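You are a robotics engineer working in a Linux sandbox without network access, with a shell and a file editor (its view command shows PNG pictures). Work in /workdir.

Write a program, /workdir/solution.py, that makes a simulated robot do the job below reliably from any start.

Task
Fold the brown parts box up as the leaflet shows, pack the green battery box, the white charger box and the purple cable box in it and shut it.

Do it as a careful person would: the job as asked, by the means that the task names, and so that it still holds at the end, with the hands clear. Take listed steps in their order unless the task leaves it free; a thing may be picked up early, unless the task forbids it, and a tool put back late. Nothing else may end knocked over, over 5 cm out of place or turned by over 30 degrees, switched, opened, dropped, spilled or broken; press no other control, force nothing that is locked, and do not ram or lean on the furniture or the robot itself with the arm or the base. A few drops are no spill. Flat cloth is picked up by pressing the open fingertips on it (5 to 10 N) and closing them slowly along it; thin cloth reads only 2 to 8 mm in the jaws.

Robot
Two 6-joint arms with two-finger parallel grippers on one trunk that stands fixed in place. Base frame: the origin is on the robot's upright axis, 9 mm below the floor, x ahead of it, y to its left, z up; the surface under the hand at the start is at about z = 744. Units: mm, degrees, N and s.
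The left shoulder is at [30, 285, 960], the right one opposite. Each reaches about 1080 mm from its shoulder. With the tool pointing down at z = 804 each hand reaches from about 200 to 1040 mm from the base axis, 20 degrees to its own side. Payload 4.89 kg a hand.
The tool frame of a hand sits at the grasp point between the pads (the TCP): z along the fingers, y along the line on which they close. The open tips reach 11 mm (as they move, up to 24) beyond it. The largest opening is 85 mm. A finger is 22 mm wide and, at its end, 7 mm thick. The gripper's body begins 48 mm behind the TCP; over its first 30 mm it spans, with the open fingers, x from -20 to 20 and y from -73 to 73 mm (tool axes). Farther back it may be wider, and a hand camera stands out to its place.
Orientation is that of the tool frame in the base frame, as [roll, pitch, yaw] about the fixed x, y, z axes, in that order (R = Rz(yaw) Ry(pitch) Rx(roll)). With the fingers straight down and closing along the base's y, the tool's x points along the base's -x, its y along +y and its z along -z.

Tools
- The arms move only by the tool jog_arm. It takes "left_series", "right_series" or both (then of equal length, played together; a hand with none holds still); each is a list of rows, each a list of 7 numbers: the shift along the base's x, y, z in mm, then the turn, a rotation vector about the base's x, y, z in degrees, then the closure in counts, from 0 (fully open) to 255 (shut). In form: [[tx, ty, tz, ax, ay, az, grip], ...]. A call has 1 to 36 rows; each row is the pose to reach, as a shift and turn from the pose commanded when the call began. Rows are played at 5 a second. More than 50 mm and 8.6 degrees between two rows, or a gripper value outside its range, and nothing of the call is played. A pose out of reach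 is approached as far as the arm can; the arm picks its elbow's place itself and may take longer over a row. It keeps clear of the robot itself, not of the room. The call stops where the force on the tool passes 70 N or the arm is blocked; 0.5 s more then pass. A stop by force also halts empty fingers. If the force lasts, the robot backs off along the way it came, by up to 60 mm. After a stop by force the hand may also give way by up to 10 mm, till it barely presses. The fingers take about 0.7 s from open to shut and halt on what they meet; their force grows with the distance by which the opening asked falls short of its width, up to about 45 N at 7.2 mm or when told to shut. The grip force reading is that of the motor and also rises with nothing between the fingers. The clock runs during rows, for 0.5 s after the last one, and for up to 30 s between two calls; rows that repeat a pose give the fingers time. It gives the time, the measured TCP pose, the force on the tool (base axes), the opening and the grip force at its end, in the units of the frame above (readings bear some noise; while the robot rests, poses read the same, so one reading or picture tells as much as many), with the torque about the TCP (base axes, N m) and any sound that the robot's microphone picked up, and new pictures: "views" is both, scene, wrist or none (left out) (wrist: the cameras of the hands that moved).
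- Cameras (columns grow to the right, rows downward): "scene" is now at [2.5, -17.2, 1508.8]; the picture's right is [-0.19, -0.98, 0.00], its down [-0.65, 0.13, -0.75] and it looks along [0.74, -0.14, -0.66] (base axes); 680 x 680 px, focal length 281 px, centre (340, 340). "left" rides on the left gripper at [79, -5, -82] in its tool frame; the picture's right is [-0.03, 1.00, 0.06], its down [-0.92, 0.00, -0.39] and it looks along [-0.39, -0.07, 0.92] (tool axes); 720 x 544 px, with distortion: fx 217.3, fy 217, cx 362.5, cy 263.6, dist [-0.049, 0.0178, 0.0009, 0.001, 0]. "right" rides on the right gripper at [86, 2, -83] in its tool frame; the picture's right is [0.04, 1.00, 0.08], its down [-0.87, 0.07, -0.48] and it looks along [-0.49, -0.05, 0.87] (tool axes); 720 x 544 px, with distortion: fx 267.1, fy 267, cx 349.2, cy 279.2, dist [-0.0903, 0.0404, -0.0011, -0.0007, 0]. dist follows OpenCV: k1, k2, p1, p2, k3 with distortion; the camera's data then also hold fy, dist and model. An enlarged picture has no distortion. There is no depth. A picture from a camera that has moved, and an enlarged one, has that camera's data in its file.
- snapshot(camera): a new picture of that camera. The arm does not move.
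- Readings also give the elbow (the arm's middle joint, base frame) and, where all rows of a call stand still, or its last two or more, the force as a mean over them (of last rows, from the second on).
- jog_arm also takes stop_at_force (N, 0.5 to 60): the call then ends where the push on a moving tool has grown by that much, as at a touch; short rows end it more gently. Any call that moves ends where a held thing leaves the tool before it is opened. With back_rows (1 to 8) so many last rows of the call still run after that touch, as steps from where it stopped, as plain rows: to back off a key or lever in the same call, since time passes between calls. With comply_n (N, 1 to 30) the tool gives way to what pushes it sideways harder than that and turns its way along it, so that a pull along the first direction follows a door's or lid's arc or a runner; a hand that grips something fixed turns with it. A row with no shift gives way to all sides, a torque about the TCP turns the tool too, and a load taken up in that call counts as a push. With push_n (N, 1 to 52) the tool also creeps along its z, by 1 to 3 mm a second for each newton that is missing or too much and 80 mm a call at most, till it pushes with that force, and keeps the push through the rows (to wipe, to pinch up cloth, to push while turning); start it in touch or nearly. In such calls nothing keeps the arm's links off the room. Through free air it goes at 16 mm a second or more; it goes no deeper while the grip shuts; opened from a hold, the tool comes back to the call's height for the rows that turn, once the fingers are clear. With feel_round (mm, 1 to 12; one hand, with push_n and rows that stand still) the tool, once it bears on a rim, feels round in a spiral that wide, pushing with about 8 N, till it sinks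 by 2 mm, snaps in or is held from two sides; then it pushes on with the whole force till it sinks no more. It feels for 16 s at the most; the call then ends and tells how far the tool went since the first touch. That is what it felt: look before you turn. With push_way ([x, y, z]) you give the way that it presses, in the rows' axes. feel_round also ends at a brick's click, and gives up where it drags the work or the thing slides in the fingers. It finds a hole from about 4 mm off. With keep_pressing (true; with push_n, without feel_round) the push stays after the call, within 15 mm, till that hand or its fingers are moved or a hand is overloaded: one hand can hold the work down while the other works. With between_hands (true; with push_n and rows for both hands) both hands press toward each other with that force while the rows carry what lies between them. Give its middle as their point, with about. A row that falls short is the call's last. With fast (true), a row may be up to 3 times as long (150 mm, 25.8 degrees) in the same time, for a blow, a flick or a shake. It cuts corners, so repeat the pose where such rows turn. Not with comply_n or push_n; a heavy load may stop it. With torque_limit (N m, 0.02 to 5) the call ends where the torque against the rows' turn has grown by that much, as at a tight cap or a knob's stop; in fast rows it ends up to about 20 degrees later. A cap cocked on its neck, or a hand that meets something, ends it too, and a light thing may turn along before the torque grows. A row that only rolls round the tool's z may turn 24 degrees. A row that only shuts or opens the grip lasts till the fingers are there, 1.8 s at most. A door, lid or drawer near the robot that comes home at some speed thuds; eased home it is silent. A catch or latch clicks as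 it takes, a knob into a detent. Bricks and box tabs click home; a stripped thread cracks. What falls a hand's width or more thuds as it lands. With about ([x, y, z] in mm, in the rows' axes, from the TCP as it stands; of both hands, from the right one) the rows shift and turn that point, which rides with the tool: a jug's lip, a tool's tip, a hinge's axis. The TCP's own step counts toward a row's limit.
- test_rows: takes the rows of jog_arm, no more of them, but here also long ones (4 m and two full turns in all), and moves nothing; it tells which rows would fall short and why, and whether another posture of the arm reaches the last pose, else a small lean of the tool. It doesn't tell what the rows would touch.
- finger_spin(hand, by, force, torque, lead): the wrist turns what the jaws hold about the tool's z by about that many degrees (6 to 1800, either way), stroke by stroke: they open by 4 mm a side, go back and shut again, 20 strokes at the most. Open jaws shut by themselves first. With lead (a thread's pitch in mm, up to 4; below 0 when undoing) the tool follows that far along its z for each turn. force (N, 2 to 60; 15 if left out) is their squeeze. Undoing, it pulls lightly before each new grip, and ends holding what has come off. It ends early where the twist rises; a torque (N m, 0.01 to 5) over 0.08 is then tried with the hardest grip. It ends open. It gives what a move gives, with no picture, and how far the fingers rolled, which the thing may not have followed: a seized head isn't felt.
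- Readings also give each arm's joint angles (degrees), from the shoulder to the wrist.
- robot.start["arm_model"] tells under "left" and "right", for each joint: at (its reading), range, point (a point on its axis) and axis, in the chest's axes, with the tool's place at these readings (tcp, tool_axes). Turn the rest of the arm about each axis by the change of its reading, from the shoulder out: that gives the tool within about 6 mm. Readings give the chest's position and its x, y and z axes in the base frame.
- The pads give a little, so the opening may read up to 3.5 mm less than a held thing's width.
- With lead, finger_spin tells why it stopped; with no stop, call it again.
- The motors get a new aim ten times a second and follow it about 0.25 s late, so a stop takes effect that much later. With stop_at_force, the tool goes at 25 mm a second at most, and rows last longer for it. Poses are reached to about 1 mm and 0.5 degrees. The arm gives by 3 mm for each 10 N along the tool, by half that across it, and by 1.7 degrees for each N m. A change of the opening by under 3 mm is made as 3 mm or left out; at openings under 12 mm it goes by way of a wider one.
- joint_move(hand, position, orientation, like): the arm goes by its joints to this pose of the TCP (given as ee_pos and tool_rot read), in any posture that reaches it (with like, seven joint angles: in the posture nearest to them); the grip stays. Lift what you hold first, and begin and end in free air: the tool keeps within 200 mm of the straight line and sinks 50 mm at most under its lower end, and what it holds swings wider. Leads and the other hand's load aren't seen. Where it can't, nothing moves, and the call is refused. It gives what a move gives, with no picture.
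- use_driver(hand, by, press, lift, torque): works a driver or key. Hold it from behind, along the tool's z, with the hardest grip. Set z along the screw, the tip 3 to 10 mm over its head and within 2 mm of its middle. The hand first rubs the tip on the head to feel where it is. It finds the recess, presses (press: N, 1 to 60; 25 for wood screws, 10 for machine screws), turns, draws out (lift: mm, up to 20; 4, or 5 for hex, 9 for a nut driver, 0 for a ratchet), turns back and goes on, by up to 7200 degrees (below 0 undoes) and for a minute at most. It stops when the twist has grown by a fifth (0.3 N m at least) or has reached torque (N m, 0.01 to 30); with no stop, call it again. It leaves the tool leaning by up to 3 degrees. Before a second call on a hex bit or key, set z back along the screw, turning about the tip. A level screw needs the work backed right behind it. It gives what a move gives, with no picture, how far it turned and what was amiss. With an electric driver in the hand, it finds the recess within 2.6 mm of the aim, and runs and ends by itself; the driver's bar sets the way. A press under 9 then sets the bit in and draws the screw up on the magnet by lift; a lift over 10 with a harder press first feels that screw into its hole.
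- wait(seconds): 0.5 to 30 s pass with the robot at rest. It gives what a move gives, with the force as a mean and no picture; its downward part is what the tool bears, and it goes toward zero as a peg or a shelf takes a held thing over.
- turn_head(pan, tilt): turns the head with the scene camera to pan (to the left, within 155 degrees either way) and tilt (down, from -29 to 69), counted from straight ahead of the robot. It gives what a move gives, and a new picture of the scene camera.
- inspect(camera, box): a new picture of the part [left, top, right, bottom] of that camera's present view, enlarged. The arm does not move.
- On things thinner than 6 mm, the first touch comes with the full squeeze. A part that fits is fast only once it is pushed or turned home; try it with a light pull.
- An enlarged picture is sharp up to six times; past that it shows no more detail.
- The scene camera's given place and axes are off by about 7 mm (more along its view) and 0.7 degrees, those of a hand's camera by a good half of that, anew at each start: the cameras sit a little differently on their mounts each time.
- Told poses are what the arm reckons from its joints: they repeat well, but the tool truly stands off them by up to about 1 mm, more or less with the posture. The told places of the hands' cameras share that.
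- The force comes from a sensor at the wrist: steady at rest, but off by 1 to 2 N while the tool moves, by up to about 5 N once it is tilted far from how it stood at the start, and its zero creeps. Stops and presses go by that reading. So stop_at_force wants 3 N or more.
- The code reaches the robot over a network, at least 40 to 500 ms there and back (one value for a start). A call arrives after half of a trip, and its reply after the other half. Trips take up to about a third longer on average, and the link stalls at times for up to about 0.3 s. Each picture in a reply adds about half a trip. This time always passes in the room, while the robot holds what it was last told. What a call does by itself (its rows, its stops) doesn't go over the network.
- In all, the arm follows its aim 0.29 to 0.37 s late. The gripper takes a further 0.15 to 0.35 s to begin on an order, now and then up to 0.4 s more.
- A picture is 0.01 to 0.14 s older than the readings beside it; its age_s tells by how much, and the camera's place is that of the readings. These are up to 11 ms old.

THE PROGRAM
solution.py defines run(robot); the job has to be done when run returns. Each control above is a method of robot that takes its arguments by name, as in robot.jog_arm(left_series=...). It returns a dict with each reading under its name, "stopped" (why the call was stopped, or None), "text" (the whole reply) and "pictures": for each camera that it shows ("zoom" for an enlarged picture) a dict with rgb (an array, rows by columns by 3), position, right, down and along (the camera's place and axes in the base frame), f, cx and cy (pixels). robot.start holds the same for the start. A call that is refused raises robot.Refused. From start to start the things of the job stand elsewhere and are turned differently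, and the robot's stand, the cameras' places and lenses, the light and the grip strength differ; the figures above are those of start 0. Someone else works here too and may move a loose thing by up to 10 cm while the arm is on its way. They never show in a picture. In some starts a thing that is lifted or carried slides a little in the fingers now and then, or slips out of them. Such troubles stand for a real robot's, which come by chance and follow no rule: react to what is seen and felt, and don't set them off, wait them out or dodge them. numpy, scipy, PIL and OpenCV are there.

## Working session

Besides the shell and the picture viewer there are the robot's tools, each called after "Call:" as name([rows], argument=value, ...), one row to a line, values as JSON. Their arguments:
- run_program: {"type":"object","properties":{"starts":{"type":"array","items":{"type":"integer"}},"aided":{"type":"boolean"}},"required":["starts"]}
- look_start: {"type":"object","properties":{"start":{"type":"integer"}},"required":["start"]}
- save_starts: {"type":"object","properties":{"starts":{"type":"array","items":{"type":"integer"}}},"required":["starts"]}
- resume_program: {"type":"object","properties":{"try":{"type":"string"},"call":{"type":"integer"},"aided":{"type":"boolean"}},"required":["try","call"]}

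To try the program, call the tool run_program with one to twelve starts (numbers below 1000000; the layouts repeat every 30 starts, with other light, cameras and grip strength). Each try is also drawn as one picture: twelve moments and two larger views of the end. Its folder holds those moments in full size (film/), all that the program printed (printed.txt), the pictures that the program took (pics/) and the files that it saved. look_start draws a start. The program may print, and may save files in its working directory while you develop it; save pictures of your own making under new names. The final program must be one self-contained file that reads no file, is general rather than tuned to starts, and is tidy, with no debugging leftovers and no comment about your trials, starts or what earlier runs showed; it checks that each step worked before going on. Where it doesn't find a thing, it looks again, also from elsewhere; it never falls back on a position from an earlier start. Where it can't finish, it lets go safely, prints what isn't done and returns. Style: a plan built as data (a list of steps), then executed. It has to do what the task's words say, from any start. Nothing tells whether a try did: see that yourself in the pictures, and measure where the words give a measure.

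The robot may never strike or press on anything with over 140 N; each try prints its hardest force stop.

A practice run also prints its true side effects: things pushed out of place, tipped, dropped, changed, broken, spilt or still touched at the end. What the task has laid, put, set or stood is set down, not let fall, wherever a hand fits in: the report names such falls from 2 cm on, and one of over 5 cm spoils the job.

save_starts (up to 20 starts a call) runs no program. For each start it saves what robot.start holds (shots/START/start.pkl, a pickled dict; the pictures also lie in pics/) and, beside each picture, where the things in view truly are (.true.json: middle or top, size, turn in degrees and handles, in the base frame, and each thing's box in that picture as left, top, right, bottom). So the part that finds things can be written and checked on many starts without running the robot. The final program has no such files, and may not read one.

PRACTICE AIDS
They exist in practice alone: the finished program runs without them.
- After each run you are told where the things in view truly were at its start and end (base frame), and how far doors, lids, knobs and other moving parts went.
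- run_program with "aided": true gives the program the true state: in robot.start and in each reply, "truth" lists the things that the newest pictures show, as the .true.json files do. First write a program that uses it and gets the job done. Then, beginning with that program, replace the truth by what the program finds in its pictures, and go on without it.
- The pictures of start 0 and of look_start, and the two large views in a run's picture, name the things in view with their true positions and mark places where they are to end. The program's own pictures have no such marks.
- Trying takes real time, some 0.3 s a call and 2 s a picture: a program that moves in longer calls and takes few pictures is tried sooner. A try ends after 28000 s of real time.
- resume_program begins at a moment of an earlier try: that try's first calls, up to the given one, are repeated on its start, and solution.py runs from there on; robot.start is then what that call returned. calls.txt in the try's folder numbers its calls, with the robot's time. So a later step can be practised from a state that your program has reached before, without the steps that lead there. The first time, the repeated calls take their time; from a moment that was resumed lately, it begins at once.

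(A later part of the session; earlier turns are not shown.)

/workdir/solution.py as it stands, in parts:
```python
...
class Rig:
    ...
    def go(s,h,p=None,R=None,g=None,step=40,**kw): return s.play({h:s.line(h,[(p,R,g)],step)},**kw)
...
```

View /workdir/dev/v.png

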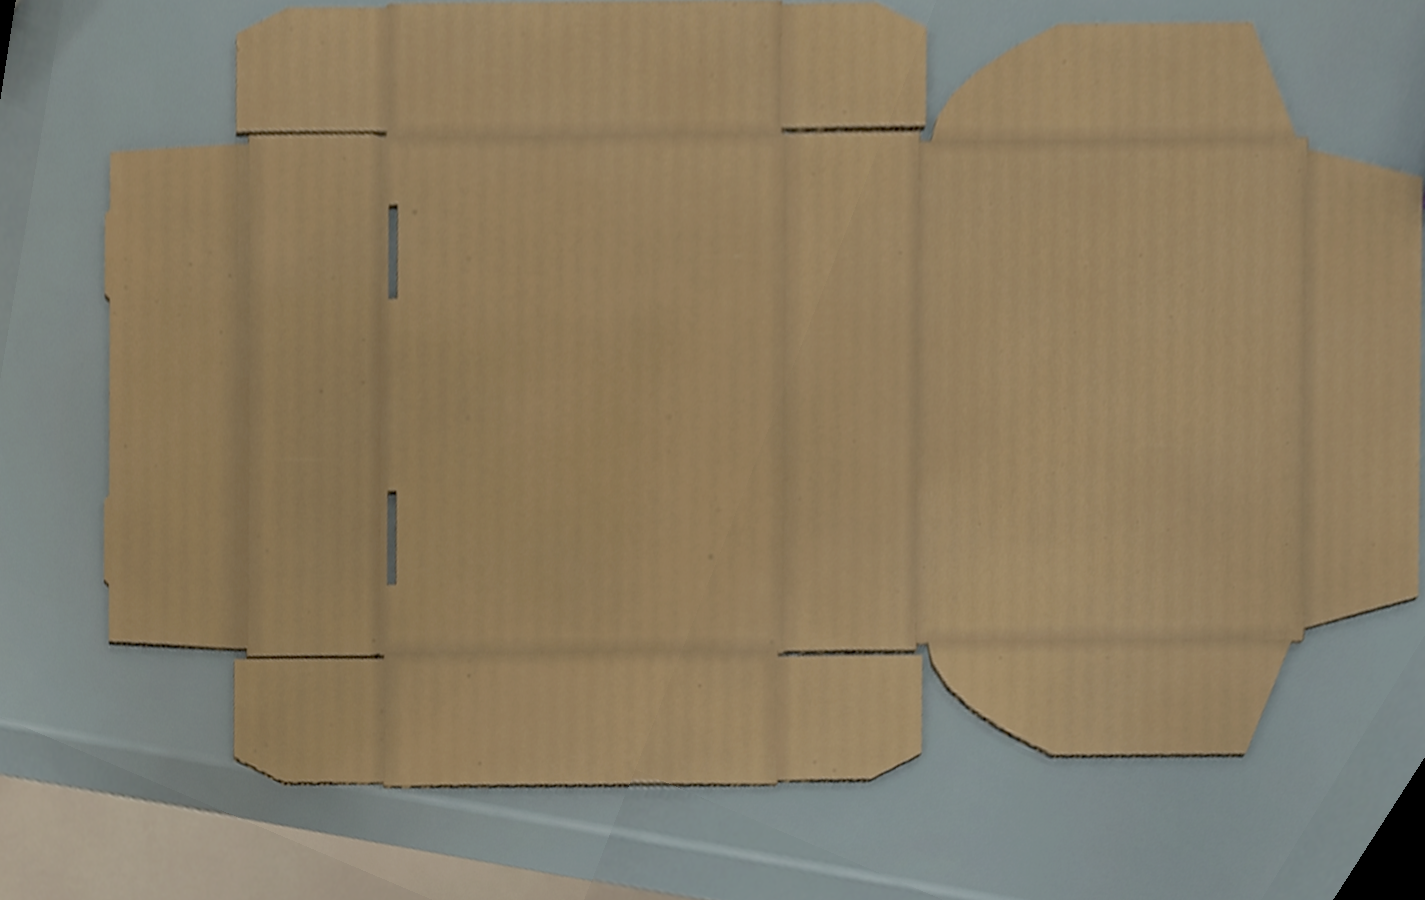

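```bash
cd /workdir; head -9 runs/010_start0/calls.txt | tr '\n' ';'; tail -1 runs/010_start0/calls.txt; mkdir -p dev/src; cat > dev/src/10_base.py <<'E'
"""Fold a one-piece mailer box from its flat blank, pack three small boxes in it and shut it.

Lengths are in mm, angles in degrees and forces in N.
"""
from collections import namedtuple

import cv2
import numpy as np
from scipy import ndimage, optimize
from scipy.spatial.transform import Rotation

X, Y, Z = np.eye(3)
HANDS = ("left", "right")


class Trouble(Exception):
    """A step did not work."""


# ---------------------------------------------------------------- geometry

def vec(*parts):
    return np.array(parts, float)


def norm(v):
    return float(np.linalg.norm(v))


def unit(v):
    return np.asarray(v, float) / max(norm(v), 1e-9)


def sin(angle):
    return np.sin(np.radians(angle))


def cos(angle):
    return np.cos(np.radians(angle))


def tan(angle):
    return np.tan(np.radians(angle))


def atan2(y, x):
    return np.degrees(np.arctan2(y, x))


def acos(c):
    return np.degrees(np.arccos(np.clip(c, -1, 1)))


def wrap(angle, period=360):
    return (angle + period / 2) % period - period / 2


def cross(a, b):
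    return vec(a[1] * b[2] - a[2] * b[1], a[2] * b[0] - a[0] * b[2], a[0] * b[1] - a[1] * b[0])


def turn(axis, angle):
    return cv2.Rodrigues(unit(axis) * np.radians(angle))[0]


def turn_between(a, b):
    """Rotation vector that takes the axes a to the axes b."""
    return Rotation.from_matrix(b @ a.T).as_rotvec(degrees=True)


def heading(angle):
    return vec(cos(angle), sin(angle), 0)


def tool_axes(pointing, camera_side):
    """Axes of a tool whose fingers point one way, with its camera toward the other."""
    z = unit(pointing)
    x = unit(camera_side - z * (camera_side @ z))
    return np.column_stack([x, cross(z, x), z])


def spaced(first, last, step):
    return np.linspace(first, last, int(np.ceil(abs(last - first) / step)) + 1)


# ---------------------------------------------------------------- arms

Pose = namedtuple("Pose", "at axes opening")

PAD_HALF_WIDTH = 11.0
FINGER_THICKNESS = 7.0
FULL_OPENING = 85.0


def tip_length(opening):
    """How far the fingertips reach beyond the TCP; they swing on links of 57.5 mm."""
    return np.sqrt(57.5 ** 2 - (opening / 2 - 5.7) ** 2) - 33.2


def tip_pose(tip, axes, opening=0.0):
    return Pose(tip - axes[:, 2] * tip_length(opening), axes, opening)


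def tip_of(pose):
    return pose.at + pose.axes[:, 2] * tip_length(pose.opening)


def tip_extent(axes, way):
    """How far the shut fingertips stand out from their middle in that direction."""
    return PAD_HALF_WIDTH * abs(axes[:, 0] @ way) + FINGER_THICKNESS * abs(axes[:, 1] @ way)


def shifted(pose, by):
    return pose._replace(at=pose.at + by)


class Arm:
    """Closed-form kinematics of one arm; the right arm is solved as the left one's mirror image."""

    def __init__(self, hand, start):
        model = start["arm_model"][hand]
        self.mirror = vec(1, 1 if hand == "left" else -1, 1)
        points = np.array(model["point"]) * self.mirror
        tcp = np.array(model["tcp"]) * self.mirror
        across = unit(model["axis"][1]) * self.mirror
        flat = lambda v: norm(v - across * (v @ across))
        self.shoulder = points[0] + np.array(start["chest position"]) * self.mirror
        self.base = self.shoulder * self.mirror
        self.upper, self.fore = flat(points[3] - points[1]), flat(points[4] - points[3])
        self.offset = abs((points[5] - points[0]) @ across)
        self.knuckle = abs((points[6] - points[5]) @ (unit(model["axis"][5]) * self.mirror))
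        self.length = abs((tcp - points[5]) @ (unit(model["axis"][6]) * self.mirror))
        self.limits = np.delete(np.array(model["range"]), 2, axis=0)

    def wrist(self, at, pointing):
        """Wrist point, heading, sideways axis and knuckle direction, all mirrored."""
        centre = (at - self.length * pointing) * self.mirror
        out = centre - self.shoulder
        bearing = atan2(out[1], out[0]) + 90 - acos(self.offset / max(norm(out[:2]), self.offset))
        side = heading(bearing + 90)
        return centre, bearing, side, unit(cross(pointing * self.mirror, side))

    def solve(self, pose):
        """Joint angles, spare reach, and the arm's skeleton from the elbow to the wrist."""
        x, z = pose.axes[:, 0] * self.mirror, pose.axes[:, 2] * self.mirror
        centre, bearing, side, knuckle = self.wrist(pose.at, pose.axes[:, 2])
        ahead = heading(bearing)
        root = centre - self.knuckle * knuckle
        out, up = (root - self.shoulder) @ ahead, root[2] - self.shoulder[2]
        span = np.hypot(out, up)
        elbow = acos((span ** 2 - self.upper ** 2 - self.fore ** 2) / (2 * self.upper * self.fore))
        lift = atan2(out, up) - atan2(self.fore * sin(elbow), self.upper + self.fore * cos(elbow))
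        joints = vec(-bearing, lift, elbow, lift + elbow + atan2(knuckle[2], knuckle @ ahead),
                     acos(-z @ side), atan2(x @ cross(z, knuckle), -x @ knuckle))
        bend = self.shoulder + self.upper * (ahead * sin(lift) + Z * cos(lift))
        skeleton = np.array([bend, root + side * self.offset, root, centre]) * self.mirror
        return joints, self.upper + self.fore - span, skeleton

    def slack(self, pose):
        """Distance from the nearest limit of the arm; below zero the pose is out of reach."""
        joints, spare, _ = self.solve(pose)
        ends = np.delete(np.minimum(joints - self.limits[:, 0], self.limits[:, 1] - joints), 2)
        return min(spare - 8, 3 * (ends.min() - 5), 3 * (75 - abs(joints[4] - 90)))

    def glide(self, first, last, count):
        """Poses on a straight line, with the wrist rolling the way that its joint allows."""
        rolls = self.solve(first)[0][5], self.solve(last)[0][5]
        poses = []
        for share in np.linspace(0, 1, count + 1)[1:]:
            at = first.at + (last.at - first.at) * share
            z = unit(first.axes[:, 2] * (1 - share) + last.axes[:, 2] * share)
            knuckle = self.wrist(at, z)[3]
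            roll = rolls[0] + (rolls[1] - rolls[0]) * share
            x = (cross(z * self.mirror, knuckle) * sin(roll) - knuckle * cos(roll)) * self.mirror
            poses.append(Pose(at, tool_axes(z, x), last.opening))
        return poses


class Slipped(Trouble):
    """What a hand carried has left it."""


class Rig:
    """Moves the hands through absolute poses and keeps the newest readings."""

    def __init__(self, robot):
        self.robot = robot
        self.reply = robot.start
        self.arms = {hand: Arm(hand, robot.start) for hand in HANDS}
        self.aim = {hand: self.pose(hand) for hand in HANDS}
        self.carrying = None

    def pose(self, hand):
        axes = Rotation.from_euler("xyz", self.reply[hand + "_tool_rot"], degrees=True).as_matrix()
        return Pose(vec(*self.reply[hand + "_ee_pos"]), axes, min(self.opening(hand), FULL_OPENING))

    def opening(self, hand):
        return float(self.reply[hand + "_grip_width"])

    def force(self, hand):
        return vec(*self.reply.get(hand + "_mean force", self.reply[hand + "_ft_force"]))

    def rest(self, seconds=0.5):
        self.reply = self.robot.wait(seconds=seconds)

    def rows(self, hand, poses, step):
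        """The poses, filled in so that no row is longer than step or turns too far."""
        rows, last = [], self.aim[hand]
        for pose in poses:
            spin = turn_between(last.axes, pose.axes)
            count = int(np.ceil(max(norm(pose.at - last.at) / step, norm(spin) / 8, 1e-3)))
            for share in np.arange(1, count + 1) / count:
                rows.append(Pose(last.at + (pose.at - last.at) * share,
                                 turn(spin, norm(spin) * share) @ last.axes, pose.opening))
            last = pose
        return rows

    def play(self, paths, step=45.0, **options):
        """Runs the hands along their paths; true if a touch that was asked for ended the move."""
        rows = {hand: self.rows(hand, poses, step) for hand, poses in paths.items()}
        count = max(map(len, rows.values()))
        rows = {hand: r + r[-1:] * (count - len(r)) for hand, r in rows.items()}
        for first in range(0, count, 36):
            series = {}
            for hand in rows:
                part, origin = rows[hand][first:first + 36], self.aim[hand]
                series[hand + "_series"] = [
                    [*(p.at - origin.at).tolist(), *turn_between(origin.axes, p.axes).tolist(),
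                     int(round(255 * (1 - p.opening / FULL_OPENING)))] for p in part]
                self.aim[hand] = part[-1]
            self.reply = self.robot.jog_arm(**series, **options)
            why = self.reply["stopped"] or ("out of reach" if "out of reach" in self.reply["text"] else "")
            if not why:
                continue
            for hand in rows:
                self.aim[hand] = self.pose(hand)._replace(opening=self.aim[hand].opening)
            if "stop_at_force" in options and "force" in why:
                return True
            if "left the tool" not in why:
                raise Trouble(f"a move of the {' and '.join(rows)} hand fell short: {why}")
            if self.carrying in rows:
                raise Slipped("it slipped out of the fingers")
            done = min(np.argmin([norm(p.at - self.aim[hand].at) for p in r[first:first + 36]])
                       for hand, r in rows.items())
            return self.play({hand: r[first + done:] for hand, r in rows.items()}, step, **options)
        return False

    def move(self, hand, poses, step=45.0, **options):
        return self.play({hand: poses}, step, **options)

    def settle(self, hand):
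        """In free air the aim is where the hand stands, even after a stop has shifted it."""
        pose = self.pose(hand)
        if norm(pose.at - self.aim[hand].at) > 2.5 or norm(turn_between(pose.axes, self.aim[hand].axes)) > 1.5:
            self.rest()
            self.aim[hand] = self.pose(hand)._replace(opening=self.aim[hand].opening)

    def route(self, hand, goal, height):
        """Up to a height of the fingertips, across, and down to the goal."""
        start = self.aim[hand]
        up = shifted(start, Z * max(0, height - tip_of(start)[2]))
        over = shifted(goal, Z * max(0, height - tip_of(goal)[2]))
        arm = self.arms[hand]
        swing = acos(up.axes[:, 2] @ over.axes[:, 2])
        roll = abs(arm.solve(up)[0][5] - arm.solve(over)[0][5])
        spin = max(np.hypot(swing, roll), norm(turn_between(up.axes, over.axes)))
        return [up, *arm.glide(up, over, int(max(norm(over.at - up.at) / 44, spin / 7)) + 1), goal]
E
cat > dev/src/20_carton.py <<'E'


# ---------------------------------------------------------------- the carton

# Carton frame: the origin lies under the middle of the floor panel, x points to the side that is
# nearer to the robot, y to the lid and z up. Outlines are those of the flat blank.
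CARD = 1.5
Panel = namedtuple("Panel", "parent crease outward depth outline")


def both_halves(half):
    return half + [(-x, y) for x, y in reversed(half)]


def carton_panels():
    def panel(parent, crease, outward, outline):
        crease, outward = vec(*crease, CARD / 2), vec(*outward, 0)
        outline = np.array([(x, y, CARD / 2) for x, y in outline])
        return Panel(parent, crease, outward, ((outline - crease) @ outward).max(), outline)

    panels = {
        "floor": panel(None, (0, 0), (0, 1), both_halves([(100.9, -79.5), (100.9, 79.5)])),
        "front wall": panel("floor", (0, -79.5), (0, -1), both_halves([(101.8, -79.5), (101.8, -131.7)])),
        "wall top": panel("front wall", (0, -131.7), (0, -1), both_halves([(99.5, -131.7), (99.5, -136.3)])),
        "inner wall": panel("wall top", (0, -136.3), (0, -1), both_halves([(99.2, -136.3), (96.2, -186.2)])),
        "back wall": panel("floor", (0, 79.5), (0, 1), both_halves([(101.8, 79.5), (101.8, 131.6)])),
        "lid": panel("back wall", (0, 131.6), (0, 1), both_halves([(97.5, 131.6), (97.5, 283.7)])),
        "flap": panel("lid", (0, 283.7), (0, 1), both_halves([(94, 283.7), (83, 328)])),
    }
    for name, s in (("near", 1), ("far", -1)):
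        sided = lambda points: [(s * x, y) for x, y in points]
        panels[name + " side"] = panel("floor", (s * 100.9, 0), (s, 0), sided(
            [(100.9, -77.1), (153.3, -77.1), (153.3, 77.1), (100.9, 77.1)]))
        for end, e, tip in (("front", -1, 136.6), ("back", 1, 133.6)):
            panels[f"{name} {end} ear"] = panel(name + " side", (s * 100.9, e * 77.1), (0, e), sided(
                [(103, e * 77.1), (152.3, e * 77.1), (152.3, e * (tip - 19.7)), (142.4, e * tip), (103, e * tip)]))
        panels[name + " wing"] = panel("lid", (s * 97.5, 208), (s, 0), sided(
            [(97.5, 136.3), (107, 138.6), (116, 144.5), (125, 153.5), (134.5, 167.5), (143.3, 185),
             (143.3, 261), (97.5, 279)]))
    return panels


PANELS = carton_panels()


def set_after(fold):
    """The angle that a crease keeps once it has been folded so far and let go."""
    return 0.6 * (fold - 9.3)


class Carton:
    """Where the carton lies and how far each of its creases is folded."""

    def __init__(self, origin, bearing, handed):
        self.origin, self.bearing, self.handed = np.array(origin, float), bearing, handed
        self.angles = dict.fromkeys(PANELS, 0.0)

    @property
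    def axes(self):
        """Left-handed when the lid lies to the robot's left, so that one plan serves both ways round."""
        return np.column_stack([heading(self.bearing - 90 * self.handed), heading(self.bearing), Z])

    def point(self, *local):
        return self.origin + self.axes @ vec(*local)

    def way(self, *local):
        return self.axes @ vec(*local)

    def local(self, points):
        return (points - self.origin) @ self.axes

    def changed(self, angles=None, shift=(0, 0, 0), spin=0.0):
        other = Carton(self.origin + shift, self.bearing + spin, self.handed)
        other.angles = {**self.angles, **(angles or {})}
        return other

    def placing(self, name):
        """Axes and shift that take a panel from the flat blank to where it is now."""
        panel = PANELS[name]
        if panel.parent is None:
            return self.axes, self.origin
        axes, shift = self.placing(panel.parent)
        fold = turn(cross(panel.outward, Z), self.angles[name])
        return axes @ fold, shift + axes @ (panel.crease - fold @ panel.crease)

    def on(self, name, x, y):
        """Where the blank's point (x, y) of that panel is now."""
        axes, shift = self.placing(name)
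        return shift + axes @ vec(x, y, CARD / 2)

    def outline(self, name):
        axes, shift = self.placing(name)
        return PANELS[name].outline @ axes.T + shift
E
cat > dev/src/40_skills.py <<'E'


# ---------------------------------------------------------------- skills

class Job:
    def __init__(self, robot):
        self.robot = robot
        self.rig = Rig(robot)
        self.carton = None
        self.table = None

    @property
    def front_hand(self):
        return "left" if self.carton.handed > 0 else "right"

    @property
    def back_hand(self):
        return "right" if self.carton.handed > 0 else "left"

    def hand(self, role):
        return self.front_hand if role == "front" else self.back_hand

    def leaning(self, near, lidward, camera=(1, 0, 0)):
        """Tool axes with the wrist leaning toward the robot and toward the lid by these angles."""
        return tool_axes(-self.carton.way(tan(near), tan(lidward), 1), self.carton.way(*camera))

    def travel(self, hand, goal, clear=90.0):
        self.rig.move(hand, self.rig.route(hand, goal, self.table + clear))
        self.rig.settle(hand)

    def park(self, role):
        hand = self.hand(role)
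        s = -1 if role == "front" else 1
        self.travel(hand, tip_pose(self.carton.point(120, s * 300, 200), self.leaning(0, s * 15)), 120)

    def press_pose(self, x, y, axes):
        return tip_pose(self.carton.point(x, y, CARD + tip_extent(axes, Z)), axes)

    def hold(self, role, x, y, lean, force=22.0, clear=90.0, start=12.0):
        hand = self.hand(role)
        pose = self.press_pose(x, y, self.leaning(*lean))
        self.travel(hand, shifted(pose, Z * start), clear)
        zero = self.rig.force(hand)[2]
        self.rig.move(hand, [shifted(pose, -Z * force / 3)], 6)
        for _ in range(4):
            lack = force - (self.rig.force(hand)[2] - zero)
            if abs(lack) < 0.25 * force:
                return
            self.rig.move(hand, [shifted(self.rig.aim[hand], -Z * np.clip(lack / 2.5, -6, 6))], 6)
        raise Trouble("the hand does not come to bear on the card")

    def release(self, role, rise=90.0):
        hand = self.hand(role)
        aim = self.rig.aim[hand]
        self.rig.move(hand, [shifted(aim, Z * 12), shifted(aim, Z * 24), shifted(aim, Z * rise)], 30)
        self.rig.settle(hand)

    def pushing(self, carton, name, x, y, axes, bite=11.0):
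        """Pose in which the shut fingers bear on a panel's outside at its edge point (x, y)."""
        placed = carton.placing(name)[0]
        out, normal = placed @ PANELS[name].outward, placed[:, 2]
        up = -axes[:, 2]
        if up @ normal > 0:
            along, above = unit([up @ out, up @ normal])
            out, normal = along * out + above * normal, along * normal - above * out
        return tip_pose(carton.on(name, x, y) - bite * out - normal * (CARD / 2 + tip_extent(axes, normal)), axes)

    def above_table(self, pose, gap=2.0):
        low = tip_of(pose)[2] - tip_extent(pose.axes, Z)
        return shifted(pose, Z * max(0, self.table + gap - low))

    def drag(self, goal):
        spots = {"front": (30, -110), "back": (30, 200)}
        leans = {"front": (15, -15), "back": (15, 15)}
        paths = {}
        for role in spots:
            self.hold(role, *spots[role], leans[role], force=7)
        now = self.carton
        spin = wrap(goal.bearing - now.bearing)
        count = int((norm(goal.origin - now.origin) + abs(spin) * 3.5) / 8) + 1
        for role in spots:
            aim = self.rig.aim[self.hand(role)]
            paths[self.hand(role)] = [
                Pose(now.origin + (goal.origin - now.origin) * s + turn(Z, spin * s) @ (aim.at - now.origin),
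                     turn(Z, spin * s) @ aim.axes, 0) for s in np.linspace(0, 1, count + 1)[1:]]
        self.rig.play(paths)
        self.rig.play({h: [shifted(self.rig.aim[h], Z * 10), shifted(self.rig.aim[h], Z * 90)] for h in HANDS})

    def break_far_side(self):
        c, hand = self.carton, self.back_hand
        self.hold("front", -124, -35, (5, -30))
        axes = self.leaning(50, 15)
        crease = c.point(-100.9, 45, CARD / 2)
        under = self.pushing(c, "near side", 153.3, 45, axes, 13)
        arc = [shifted(under, c.way(cos(a) - 1, 0, sin(a)) * 254.2) for a in spaced(0, 42, 3)]
        self.travel(hand, shifted(under, c.way(25, 0, -6)))
        self.rig.move(hand, [shifted(under, -Z * 6), *arc, *arc[::-1], shifted(under, -Z * 6)], 15)
        self.release("front", 60)
        c.angles["far side"] = 17

    def sweep(self, role, name, x, y, lean, to, first=None, bite=11.0, gap=2.0):
        c, hand = self.carton, self.hand(role)
        axes = self.leaning(*lean)
        first = c.angles[name] if first is None else first
        path = [self.pushing(c.changed({name: a}), name, x, y, axes, bite) for a in spaced(first, to, 6)]
        if gap is not None:
            path = [self.above_table(p, gap) for p in path]
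        out = c.placing(PANELS[name].parent)[0] @ PANELS[name].outward
        entry = shifted(path[0], out * 14)
        if norm(self.rig.aim[hand].at - path[0].at) > 20:
            self.travel(hand, entry)
        back = [p for p, a in zip(path, spaced(first, to, 6)) if a > set_after(to) - 12][::-2]
        self.rig.move(hand, [*path, path[-1], path[-1]], 8)
        self.mark()
        self.rig.move(hand, [*back, shifted(back[-1], out * 6)], 12)
        c.angles[name] = set_after(to)

    def fold_ear(self, role, name, lean, to):
        c, hand = self.carton, self.hand(role)
        axes = self.leaning(*lean)
        s, e = np.sign(PANELS[name].crease[:2])
        path = []
        angles = spaced(-20, to, 8)
        for a in angles:
            bent = c.changed({name: a})
            normal = bent.placing(name)[0][:, 2]
            stand = CARD / 2 + tip_extent(axes, normal) + 24 * max(0, -axes[:, 2] @ normal)
            path.append(tip_pose(bent.on(name, s * 128, e * 117) - normal * stand, axes))
        self.travel(hand, path[0])
        self.rig.move(hand, [*path, path[-1], path[-1]], 10)
        self.mark()
        back = [p for p, a in zip(path, angles) if a > set_after(to) - 15][::-2]
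        self.rig.move(hand, back, 16)
        c.angles[name] = set_after(to)

    def lift_end(self, role, name, x, y, lean, to):
        """Raises a panel by its end that hangs over the table's edge."""
        c, hand = self.carton, self.hand(role)
        axes = self.leaning(*lean)
        path = []
        for a in spaced(0, to, 6):
            bent = c.changed({name: a})
            placed = bent.placing(name)[0]
            side = unit(cross(placed[:, 1], axes[:, 2]))
            side *= np.sign(side @ placed[:, 2])
            path.append(tip_pose(bent.on(name, x, y) + axes[:, 2] * 12 - side * (CARD / 2 + tip_extent(axes, side)), axes))
        self.travel(hand, shifted(path[0], c.way(28, 0, -5)))
        self.rig.move(hand, [shifted(path[0], -Z * 5), *path, path[-1]], 8)
        self.mark()
        back = path[len(path) // 3:][::-2]
        self.rig.move(hand, [*back, shifted(back[-1], c.way(35, 0, 0))], 12)
        c.angles[name] = set_after(to)

    def roll_front_wall(self):
        c, hand = self.carton, self.front_hand
        wide = 48.0

        def jaws(inner_tip, lean, opening):
            axes = self.leaning(0, -lean)
            inward = c.way(0, cos(lean), sin(lean))
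            return tip_pose(inner_tip - inward * opening / 2, axes, opening)

        lean = 15
        axes = self.leaning(0, -lean)
        rise = [tip_of(self.pushing(c.changed({"front wall": a}), "inner wall", 0, -186, axes, 13))
                for a in spaced(c.angles["front wall"] - 4, 90, 4)]
        path = [jaws(p, lean, wide) for p in rise]
        for a in spaced(0, 100, 7)[1:]:
            bent = c.changed({"front wall": 90, "wall top": a / 2, "inner wall": a / 2})
            normal = bent.placing("inner wall")[0][:, 2]
            inward = c.way(0, cos(lean), sin(lean))
            path.append(jaws(bent.on("inner wall", 0, -172) - normal * (CARD / 2 + FINGER_THICKNESS * max(0, inward @ normal)), lean, wide))
        self.travel(hand, shifted(path[0], c.way(0, -12, 0)), 110)
        self.rig.move(hand, path, 10)
        self.mark()
        top = tip_of(path[-1]) + c.way(0, cos(lean), sin(lean)) * wide / 2
        low = c.point(0, -81 + 39, 24)
        self.rig.move(hand, [jaws(top + (low - top) * s, lean * (1 - s), wide + (39 - wide) * s) for s in spaced(0, 1, 0.15)], 8)
        self.mark()
        for opening, height in ((30, 18), (21, 14), (12, 12)):
            self.rig.move(hand, [jaws(c.point(0, -81 + opening, height), 0, opening)], 3)
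            self.mark()
        self.rig.move(hand, [jaws(c.point(0, -77.3, 12), 0, 0)] * 4, 3)
        self.mark()
        self.rig.move(hand, [jaws(c.point(0, -77.3 + 12, 12), 0, 24)] * 4, 3)
        self.release("front")
        c.angles.update({"front wall": 90, "wall top": 90, "inner wall": 90, "near side": 90, "far side": 90,
                         "near front ear": 90, "far front ear": 90})

    def mark(self):
        pass
E
cat > dev/src/50_plan.py <<'E'


# ---------------------------------------------------------------- the plan

PLAN = [
    ("survey", lambda j: j.survey()),
    ("drag", lambda j: j.bring()),
    ("break far", lambda j: j.break_far_side()),
    ("hold", lambda j: (j.locate(), j.hold("front", 0, -35, (10, -30)))),
    ("near side", lambda j: j.sweep("back", "near side", 153.3, 45, (50, 15), 144, gap=None)),
    ("far side", lambda j: j.sweep("back", "far side", -153.3, 50, (0, 28), 144)),
    ("swap", lambda j: (j.hold("back", 0, 55, (10, 30)), j.release("front"), j.locate())),
    ("near front ear", lambda j: j.fold_ear("front", "near front ear", (0, -15), 140)),
    ("far front ear", lambda j: j.fold_ear("front", "far front ear", (10, -15), 140)),
    ("lift front", lambda j: j.lift_end("front", "front wall", 101.8, -122, (45, -20), 60)),
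    ("roll", lambda j: (j.locate(), j.roll_front_wall())),
]
E
cat > dev/hooks.py <<'E'

# ======================= DEV HOOKS
import builtins, pickle, base64, traceback, time
np.set_printoptions(precision=1, suppress=True, linewidth=220)
_log = open('log.txt', 'w')
def print(*a, **k): builtins.print(*a, **k, file=_log, flush=True)
class Counting:
    def __init__(s, r, n): s._r = r; s.n = n; s.start = r.start; s.Refused = r.Refused
    def __getattr__(s, k):
        f = getattr(s._r, k)
        def call(**kw):
            s.n += 1; r = f(**kw)
            for key in r:
                if key not in KNOWN and 'joints allow' not in key and 'mean force' not in key: print('   NOTE', s.n, key, r[key])
            if r.get('stopped') and 'stop_at_force' not in kw: print('   STOP', s.n, r['stopped'])
            return r
        return call
KNOWN = set('stopped text time pictures truth arm_model'.split() + ['chest position', 'chest axes', 'head pan, tilt'] + [h + '_' + k for h in HANDS for k in ('ee_pos', 'tool_rot', 'ft_force', 'ft_torque', 'grip_width', 'finger_force', 'joint angles', 'elbow')])
def truth_of(r): return {x['name'].replace('brown parts box ', ''): x for x in r.get('truth', [])}
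def dev_name(job, k):
    a, b = ('near', 'far') if job.carton.handed > 0 else ('far', 'near')
    return k.replace('right', a).replace('left', b).replace('lid wing', 'wing').replace('lid flap', 'flap')
def dev_shot(job, half=210, centre=(0, 30, 30)):
    c = job.scene; d = job.carton.point(*centre) - c['position']; z = d @ c['along']
    u, v, h = d @ c['right'] / z * c['f'] + c['cx'], d @ c['down'] / z * c['f'] + c['cy'], half / z * c['f']
    return job.robot.inspect(camera='scene', box=[int(u - h), int(v - h), int(u + h), int(v + h)])
def dev_mark(job, tag='  mark'):
    if not MARKS or job.carton is None: return
    T = truth_of(dev_shot(job))
    for h in MARKS[1:]: T.update(truth_of(job.robot.snapshot(camera=job.hand(h))))
    b = T.get('brown parts box'); c = job.carton
    off = c.local(vec(*b['centre'])) if b else None
    print(tag, job.robot.n, 't', job.rig.reply['time'], 'off', off, b and (round(wrap(b['yaw'] + 90 - c.bearing), 1), b['tilt']), 'Ff', job.rig.force(job.front_hand) @ c.axes, 'Fb', job.rig.force(job.back_hand) @ c.axes, 'w', job.rig.opening(job.front_hand),
          ' '.join(f"{''.join(w[0] for w in dev_name(job, k).split()) if ' ' in dev_name(job, k) else dev_name(job, k)}={v['now']:.0f}" for k, v in sorted(T.items()) if 'now' in v and abs(v['now']) > 1.5))
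    return T
def dev_locate(job, T=None):
    T = T or truth_of(dev_shot(job, 330))
    b = T['brown parts box']; bearing = b['yaw'] + 90
    if job.carton is None:
        job.carton = Carton([*b['centre'][:2], job.table], bearing, 1 if sin(bearing) < 0 else -1)
    job.carton.origin[:2] = b['centre'][:2]; job.carton.bearing = bearing
    for k, v in T.items():
        if 'now' in v: job.carton.angles[dev_name(job, k)] = v['now']
def dev_survey(job):
    T = truth_of(job.robot.start); job.table = T['brown parts box']['foot_top_z'][0] + 0.2; job.T0 = T
    job.scene = {k: v for k, v in job.robot.start['pictures']['scene'].items() if k != 'rgb'}
    dev_locate(job, T)
def dev_bring(job):
    goal = Carton([607 + 74, 20, job.table], -88, 1)
    for _ in range(3):
        job.drag(goal); dev_locate(job); print('drag err', job.carton.origin - goal.origin, wrap(job.carton.bearing - goal.bearing))
        if norm(job.carton.origin - goal.origin) < 5 and abs(wrap(job.carton.bearing - goal.bearing)) < 1.5: break
Job.mark = dev_mark
if TRUTH: Job.locate = dev_locate; Job.survey = dev_survey; Job.bring = dev_bring
def run(robot):
    first = 0
    if STATE:
        first, n, d, rd = pickle.loads(base64.b64decode(STATE)); robot = Counting(robot, n)
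        job = Job.__new__(Job); job.__dict__.update(thaw(d)); job.rig = Rig.__new__(Rig); job.rig.__dict__.update(thaw(rd)); job.robot = job.rig.robot = robot
    else:
        robot = Counting(robot, 0); job = Job(robot)
    for i in range(first, len(PLAN)):
        name = PLAN[i][0]
        try: PLAN[i][1](job)
        except Exception: print(traceback.format_exc()[-700:]); print(job.rig.reply['text'][-400:]); dev_mark(job, 'FAIL'); return
        dev_mark(job, f'[{i} {name}]')
        pickle.dump((i + 1, robot.n, freeze({k: v for k, v in job.__dict__.items() if k not in ('robot', 'rig')}), freeze({k: ({a: b for a, b in v.items() if a != 'pictures'} if k == 'reply' else v) for k, v in job.rig.__dict__.items() if k != 'robot'})), open(f'state{i}.pkl', 'wb'))
        if name == STOP: break
def freeze(o):
    if isinstance(o, tuple) and hasattr(o, '_fields'): return ('__nt', type(o).__name__, [freeze(v) for v in o])
    if isinstance(o, dict): return {k: freeze(v) for k, v in o.items()}
    if isinstance(o, list): return [freeze(v) for v in o]
    if type(o).__name__ in globals() and hasattr(o, '__dict__'): return ('__ob', type(o).__name__, freeze({k: v for k, v in o.__dict__.items() if k not in ('robot', 'rig')}))
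    return o
def thaw(o):
    if isinstance(o, tuple) and len(o) == 3 and isinstance(o[0], str) and o[0] == '__nt': return globals()[o[1]](*[thaw(v) for v in o[2]])
    if isinstance(o, tuple) and len(o) == 3 and isinstance(o[0], str) and o[0] == '__ob':
        c = globals()[o[1]]; x = c.__new__(c); x.__dict__.update(thaw(o[2])); return x
    if isinstance(o, dict): return {k: thaw(v) for k, v in o.items()}
    if isinstance(o, list): return [thaw(v) for v in o]
    return o
E
cat > dev/build.py <<'E'
#!/usr/bin/env python3
"""build.py [--final] [--resume RUN STEP] [--stop NAME] [--marks scene,front,back|none] [--truth] [--extra file]"""
import argparse,glob,base64,pickle
a=argparse.ArgumentParser(); a.add_argument('--final',action='store_true'); a.add_argument('--truth',action='store_true'); a.add_argument('--resume',nargs=2); a.add_argument('--stop'); a.add_argument('--marks',default='scene'); a.add_argument('--extra')
a=a.parse_args()
s=''.join(open(f).read() for f in sorted(glob.glob('/workdir/dev/src/*.py')))
if not a.final:
    st=None
    if a.resume:
        d=glob.glob(f'/workdir/runs/{a.resume[0]}*')[0]; raw=open(f'{d}/state{a.resume[1]}.pkl','rb').read(); st=base64.b64encode(raw).decode()
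        print('resume',d.split('/')[-1],'call',pickle.loads(raw)[1])
    s+=f"\nSTATE={st!r}\nSTOP={a.stop!r}\nTRUTH={a.truth}\nMARKS={[] if a.marks=='none' else a.marks.split(',')}\n"+open('/workdir/dev/hooks.py').read()
    if a.extra: s+=open(a.extra).read()
compile(s,'solution.py','exec'); open('/workdir/solution.py','w').write(s)
E
chmod +x dev/build.py; dev/build.py --truth
cd /tmp; python3 - <<'E'
import sys,pickle,json; sys.path.insert(0,'/workdir')
from solution import *
from builtins import print
st=pickle.load(open('/workdir/shots/0/start.pkl','rb'))
for h,p,r in (('left',[811.2, -21.1, 962.0],[-179.8, 72.0, -180.0]),('left',[772.0, -3.8, 824.4],[-155.8, 0.2, -168.2]),('right',[859.4, -414.6, 768.2],[-179.9, 0.0, -180.0])):
    A=Arm(h,st); P=Pose(vec(*p),Rotation.from_euler('xyz',r,degrees=True).as_matrix(),0); print(A.solve(P)[:2],A.solve(P)[2][0], norm(A.glide(P,P,1)[0].axes-P.axes))
# table edge from the left camera picture
c=json.load(open('/workdir/runs/003_start0/pics/005_zoom.json'))
for u,v in ((0,63),(480,13)):
    d=vec(*c['along'])+(u-c['cx'])/c['f']*vec(*c['right'])+(v-c['cy'])/c['f']*vec(*c['down']); print(c['position']+d*(744-c['position'][2])/d[2])
E
```

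```text
1 3.1 s jog_arm;2 4.6 s jog_arm;3 7.0 s jog_arm;4 8.4 s jog_arm;5 12.2 s jog_arm;6 12.6 s inspect;7 14.3 s jog_arm;8 15.7 s jog_arm;9 20.5 s jog_arm;64 145.3 s inspect
(array([ 28.9,  54.3,  78.2, 202.2, 117.1,   9.7]), np.float64(182.51231874644748)) [ 362.4  253.4 1207.9] 1.905481580046619e-16
(array([ 15.2,  49.7,  72.8, 134.2,  68.7,  29.2]), np.float64(159.08475268930567)) [ 372.6  335.1 1235.2] 2.4848702787611415e-16
(array([ -9.3,  54.9,  64.8, 119.7,  90.1,  -9.3]), np.float64(127.1105859966508)) [ 403.1 -475.7 1204.6] 1.618220834223401e-17
[ 628.6 -241.7  744. ]
[622.1 -13.  744. ]
```

Call:
run_program(starts=[0], aided=true)

```text
start 0: the program ran to its end; ended at 163 s after 79 calls; force stops 0; side effects: order is still touched; order inner is still touched; picture: runs/012_start0/film.png
truly, at the start (base frame, mm): brown parts box middle [780.0, -43.0, 745.0], turned -168.0 degrees; green battery box middle [773.0, -473.0, 753.0], turned 139.0 degrees; brown parts box inside top [780.0, -44.0, 746.0], turned -168.0 degrees; white charger box middle [879.0, 243.0, 756.0], turned -28.0 degrees; purple cable box middle [957.0, -370.0, 754.0], turned 86.0 degrees; brown parts box right front ear middle [634.0, 35.0, 745.0], turned to -0.0 degrees (shut 90.0, open 0.0); brown parts box inner wall middle [746.0, 116.0, 745.0], turned to -0.0 degrees (shut 90.0, open 0.0); brown parts box wall top middle [752.0, 89.0, 745.0], turned to -0.0 degrees (shut 90.0, open 0.0); brown parts box right lid wing middle [708.0, -274.0, 745.0], turned to 0.0 degrees (shut 90.0, open 0.0); brown parts box front wall middle [758.0, 61.0, 745.0], turned to -0.0 degrees (shut 90.0, open 0.0); brown parts box right side middle [655.0, -69.0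, 745.0], turned to 0.0 degrees (shut 90.0, open 0.0); brown parts box lid flap middle [843.0, -342.0, 745.0], turned to 0.0 degrees (shut 90.0, open 0.0); brown parts box right back ear middle [677.0, -172.0, 745.0], turned to 0.0 degrees (shut 90.0, open 0.0); brown parts box lid middle [823.0, -246.0, 745.0], turned to 0.0 degrees (shut 90.0, open 0.0)
truly, at the end (base frame, mm): brown parts box middle [688.0, 19.0, 745.0], turned -178.0 degrees; green battery box middle [773.0, -473.0, 753.0], turned 139.0 degrees; brown parts box inside top [688.0, 18.0, 746.0], turned -178.0 degrees; white charger box middle [879.0, 243.0, 756.0], turned -28.0 degrees; purple cable box middle [957.0, -370.0, 754.0], turned 86.0 degrees; brown parts box back wall middle [691.0, -87.0, 745.0], turned to 0.2 degrees (shut 90.0, open 0.0); brown parts box inner wall middle [686.0, 82.0, 826.0], turned to 1.4 degrees (shut 90.0, open 0.0); brown parts box wall top middle [685.0, 89.0, 799.0], turned to 2.5 degrees (shut 90.0, open 0.0); brown parts box front wall middle [685.0, 94.0, 771.0], turned to 100.5 degrees (shut 90.0, open 0.0); brown parts box right back ear middle [575.0, -89.0, 767.0], turned to -1.1 degrees (shut 90.0, open 0.0); brown parts box left back ear middle [806.0, -82.0, 767.0], turned to -0.6 degrees (shut 90.0, open 0.0); brown parts box right front ear middle [594.0, 84.0, 782.0], turned to 108.9 degrees (shut 90.0, open 0.0); brown parts box left front ear middle [777.0, 90.0, 782.0], turned to 109.0 degrees (shut 90.0, open 0.0); brown parts box right side middle [573.0, 16.0, 767.0], turned to 57.3 degrees (shut 90.0, open 0.0); brown parts box left side middle [802.0, 23.0, 767.0], turned to 57.6 degrees (shut 90.0, open 0.0); brown parts box lid middle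 [694.0, -188.0, 745.0], turned to -0.2 degrees (shut 90.0, open 0.0)
truly, parts that move: brown parts box right front ear turns from 90 (shut) to 0 (open) degrees: -0 at the start, -2.5 to 165.5 on the way, 108.9 at the end; brown parts box inner wall turns from 90 (shut) to 0 (open) degrees: -0 at the start, -0 to 10.6 on the way, 1.4 at the end; brown parts box wall top turns from 90 (shut) to 0 (open) degrees: -0 at the start, -0 to 14.1 on the way, 2.5 at the end; brown parts box right lid wing turns from 90 (shut) to 0 (open) degrees: 0 at the start, 0 to 0.1 on the way, 0.1 at the end; brown parts box front wall turns from 90 (shut) to 0 (open) degrees: -0 at the start, -0 to 153.4 on the way, 100.5 at the end; brown parts box right side turns from 90 (shut) to 0 (open) degrees: 0 at the start, 0 to 138.7 on the way, 57.3 at the end; brown parts box lid flap turns from 90 (shut) to 0 (open) degrees: 0 at the start, 0 to 0 on the way, 0 at the end; brown parts box right back ear turns from 90 (shut) to 0 (open) degrees: 0 at the start, -2.5 to 0 on the way, -1.1 at the end
```

```bash
/workdir/dev/log
```

```text
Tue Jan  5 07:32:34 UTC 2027
runs/012_start0
   NOTE 1 6.13 times; it has an f, cx and cy of its own 
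[0 survey] 1 t 0.0 off [0.  0.  0.8] (0.0, 0) Ff [0. 0. 0.] Fb [0. 0. 0.] w 85.0 
   NOTE 10 3.93 times; it has an f, cx and cy of its own 
drag err [ 9. -3.  0.] 3.0
   NOTE 19 3.64 times; it has an f, cx and cy of its own 
drag err [3. 0. 0.] 1.0
   NOTE 20 5.67 times; it has an f, cx and cy of its own 
[1 drag] 20 t 33.5 off [0.  0.  0.8] (0.0, 0) Ff [-1.2  0.9  0.1] Fb [-0.2 -0.1  0.5] w 0.0 
   NOTE 27 5.67 times; it has an f, cx and cy of its own 
[2 break far] 27 t 53.5 off [0.  0.  0.8] (0.0, 0) Ff [-1.3  0.6  0.1] Fb [-0.3  1.   1. ] w 0.0 fs=11
   NOTE 28 3.62 times; it has an f, cx and cy of its own 
   NOTE 32 5.67 times; it has an f, cx and cy of its own 
[3 hold] 32 t 60.3 off [0.  0.  0.8] (0.0, 0) Ff [ 2.3 -0.2 20.1] Fb [-0.4  0.6  0.4] w 0.0 fs=11
   NOTE 34 5.67 times; it has an f, cx and cy of its own 
  mark 34 t 67.5 off [0.  0.  0.8] (0.0, 0) Ff [ 2.1 -0.2 20.4] Fb [2.5 1.3 3.4] w 0.0 fs=11 nbe=-2 nfe=-2 ns=139
   NOTE 36 5.67 times; it has an f, cx and cy of its own 
[4 near side] 36 t 71.0 off [0.  0.  0.8] (0.0, 0) Ff [ 2.1 -0.2 20.2] Fb [0.  0.5 0.8] w 0.0 fs=11 ns=76
   NOTE 39 5.67 times; it has an f, cx and cy of its own 
  mark 39 t 81.6 off [0.  0.  0.8] (0.0, 0) Ff [ 2.   0.  20.5] Fb [-4.1 -0.8  2.7] w 0.0 fbe=-6 ffe=-6 fs=141 ns=76
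   NOTE 41 5.67 times; it has an f, cx and cy of its own 
[5 far side] 41 t 85.0 off [0.  0.  0.8] (0.0, 0) Ff [ 1.9  0.3 20.3] Fb [-0.  -0.1  0.9] w 0.0 fs=77 ns=76
   NOTE 46 3.62 times; it has an f, cx and cy of its own 
   NOTE 47 5.67 times; it has an f, cx and cy of its own 
[6 swap] 47 t 93.7 off [0.  0.  0.8] (0.0, 0) Ff [-1.3  1.5  0.4] Fb [ 3.9 -0.2 20.5] w 0.0 fs=77 ns=76
   NOTE 50 5.67 times; it has an f, cx and cy of its own 
  mark 50 t 103.1 off [-1.   0.1  0.8] (0.0, 0) Ff [-1.1 -0.4  0.3] Fb [ 2.7 -0.6 20.5] w 0.0 fs=77 nfe=138 ns=73
   NOTE 52 5.67 times; it has an f, cx and cy of its own 
[7 near front ear] 52 t 105.9 off [-1.   0.1  0.8] (0.0, 0) Ff [-1.1  0.4  0.5] Fb [ 2.3 -0.2 20.7] w 0.0 fs=77 nfe=80 ns=70
   NOTE 55 5.67 times; it has an f, cx and cy of its own 
  mark 55 t 115.2 off [-1.   0.1  0.8] (0.0, 0) Ff [-0.9  0.4  0.6] Fb [ 1.5 -0.3 20.5] w 0.0 ffe=136 fs=75 nfe=75 ns=70
   NOTE 57 5.67 times; it has an f, cx and cy of its own 
[8 far front ear] 57 t 118.2 off [-1.   0.1  0.8] (0.0, 0) Ff [-0.9  0.6  0.5] Fb [ 1.5 -0.1 20.5] w 0.0 ffe=80 fs=71 nfe=75 ns=70
   NOTE 60 5.67 times; it has an f, cx and cy of its own 
  mark 60 t 126.5 off [-3.9  1.2  3.8] (-1.0, 2) Ff [ 3.  -0.3 -1.3] Fb [-1.6  1.3 21.3] w 0.0 bw=2 fw=51 ffe=74 fs=71 nfe=75 ns=70
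   NOTE 62 5.67 times; it has an f, cx and cy of its own 
[9 lift front] 62 t 129.6 off [-3.9  1.2  0.8] (-1.0, 0) Ff [-1.7  1.7  0.7] Fb [-2.7  1.  19.2] w 0.0 fw=23 ffe=74 fs=71 nfe=75 ns=70
   NOTE 63 3.62 times; it has an f, cx and cy of its own 
   NOTE 66 5.71 times; it has an f, cx and cy of its own 
  mark 66 t 142.9 off [0.  0.  0.8] (0.0, 0) Ff [-1.1  0.4  4.8] Fb [-2.8  0.8 19.2] w 48.6 fw=126 iw=8 ffe=157 fs=63 nfe=157 ns=63 wt=11
   NOTE 68 5.71 times; it has an f, cx and cy of its own 
  mark 68 t 146.3 off [0.  0.  0.8] (0.0, 0) Ff [-0.8 -0.1  4. ] Fb [-1.8  0.8 20. ] w 38.8 fw=151 iw=2 ffe=164 fs=39 nfe=164 ns=39 wt=3
   NOTE 70 5.71 times; it has an f, cx and cy of its own 
  mark 70 t 148.6 off [0.  0.  0.8] (0.0, 0) Ff [-0.2  0.5  3.2] Fb [-2.3  0.7 19.2] w 29.7 fw=153 ffe=166 fs=39 nfe=166 ns=39 wt=2
   NOTE 72 5.71 times; it has an f, cx and cy of its own 
  mark 72 t 151.3 off [0.  0.  0.8] (0.0, 0) Ff [0.2 0.2 2. ] Fb [-2.2  1.  19. ] w 20.6 fw=153 ffe=164 fs=38 nfe=164 ns=38 wt=2
   NOTE 74 5.71 times; it has an f, cx and cy of its own 
  mark 74 t 154.1 off [0.  0.  0.8] (0.0, 0) Ff [-0.6 -0.2  0.4] Fb [-2.   0.9 19.4] w 11.5 fw=147 ffe=160 fs=38 nfe=160 ns=38 wt=2
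   NOTE 76 5.71 times; it has an f, cx and cy of its own 
  mark 76 t 156.7 off [0.  0.  0.8] (0.0, 0) Ff [-0.1  0.3  0.1] Fb [-2.   0.8 19.3] w 0.0 fw=129 ffe=143 fs=45 nfe=143 ns=45 wt=2
   NOTE 79 5.71 times; it has an f, cx and cy of its own 
[10 roll] 79 t 161.8 off [0.  0.  0.8] (0.0, 0) Ff [-0.4 -0.3 -0.4] Fb [-1.9  1.1 19.1] w 24.1 fw=100 ffe=109 fs=58 nfe=109 ns=57 wt=2
```

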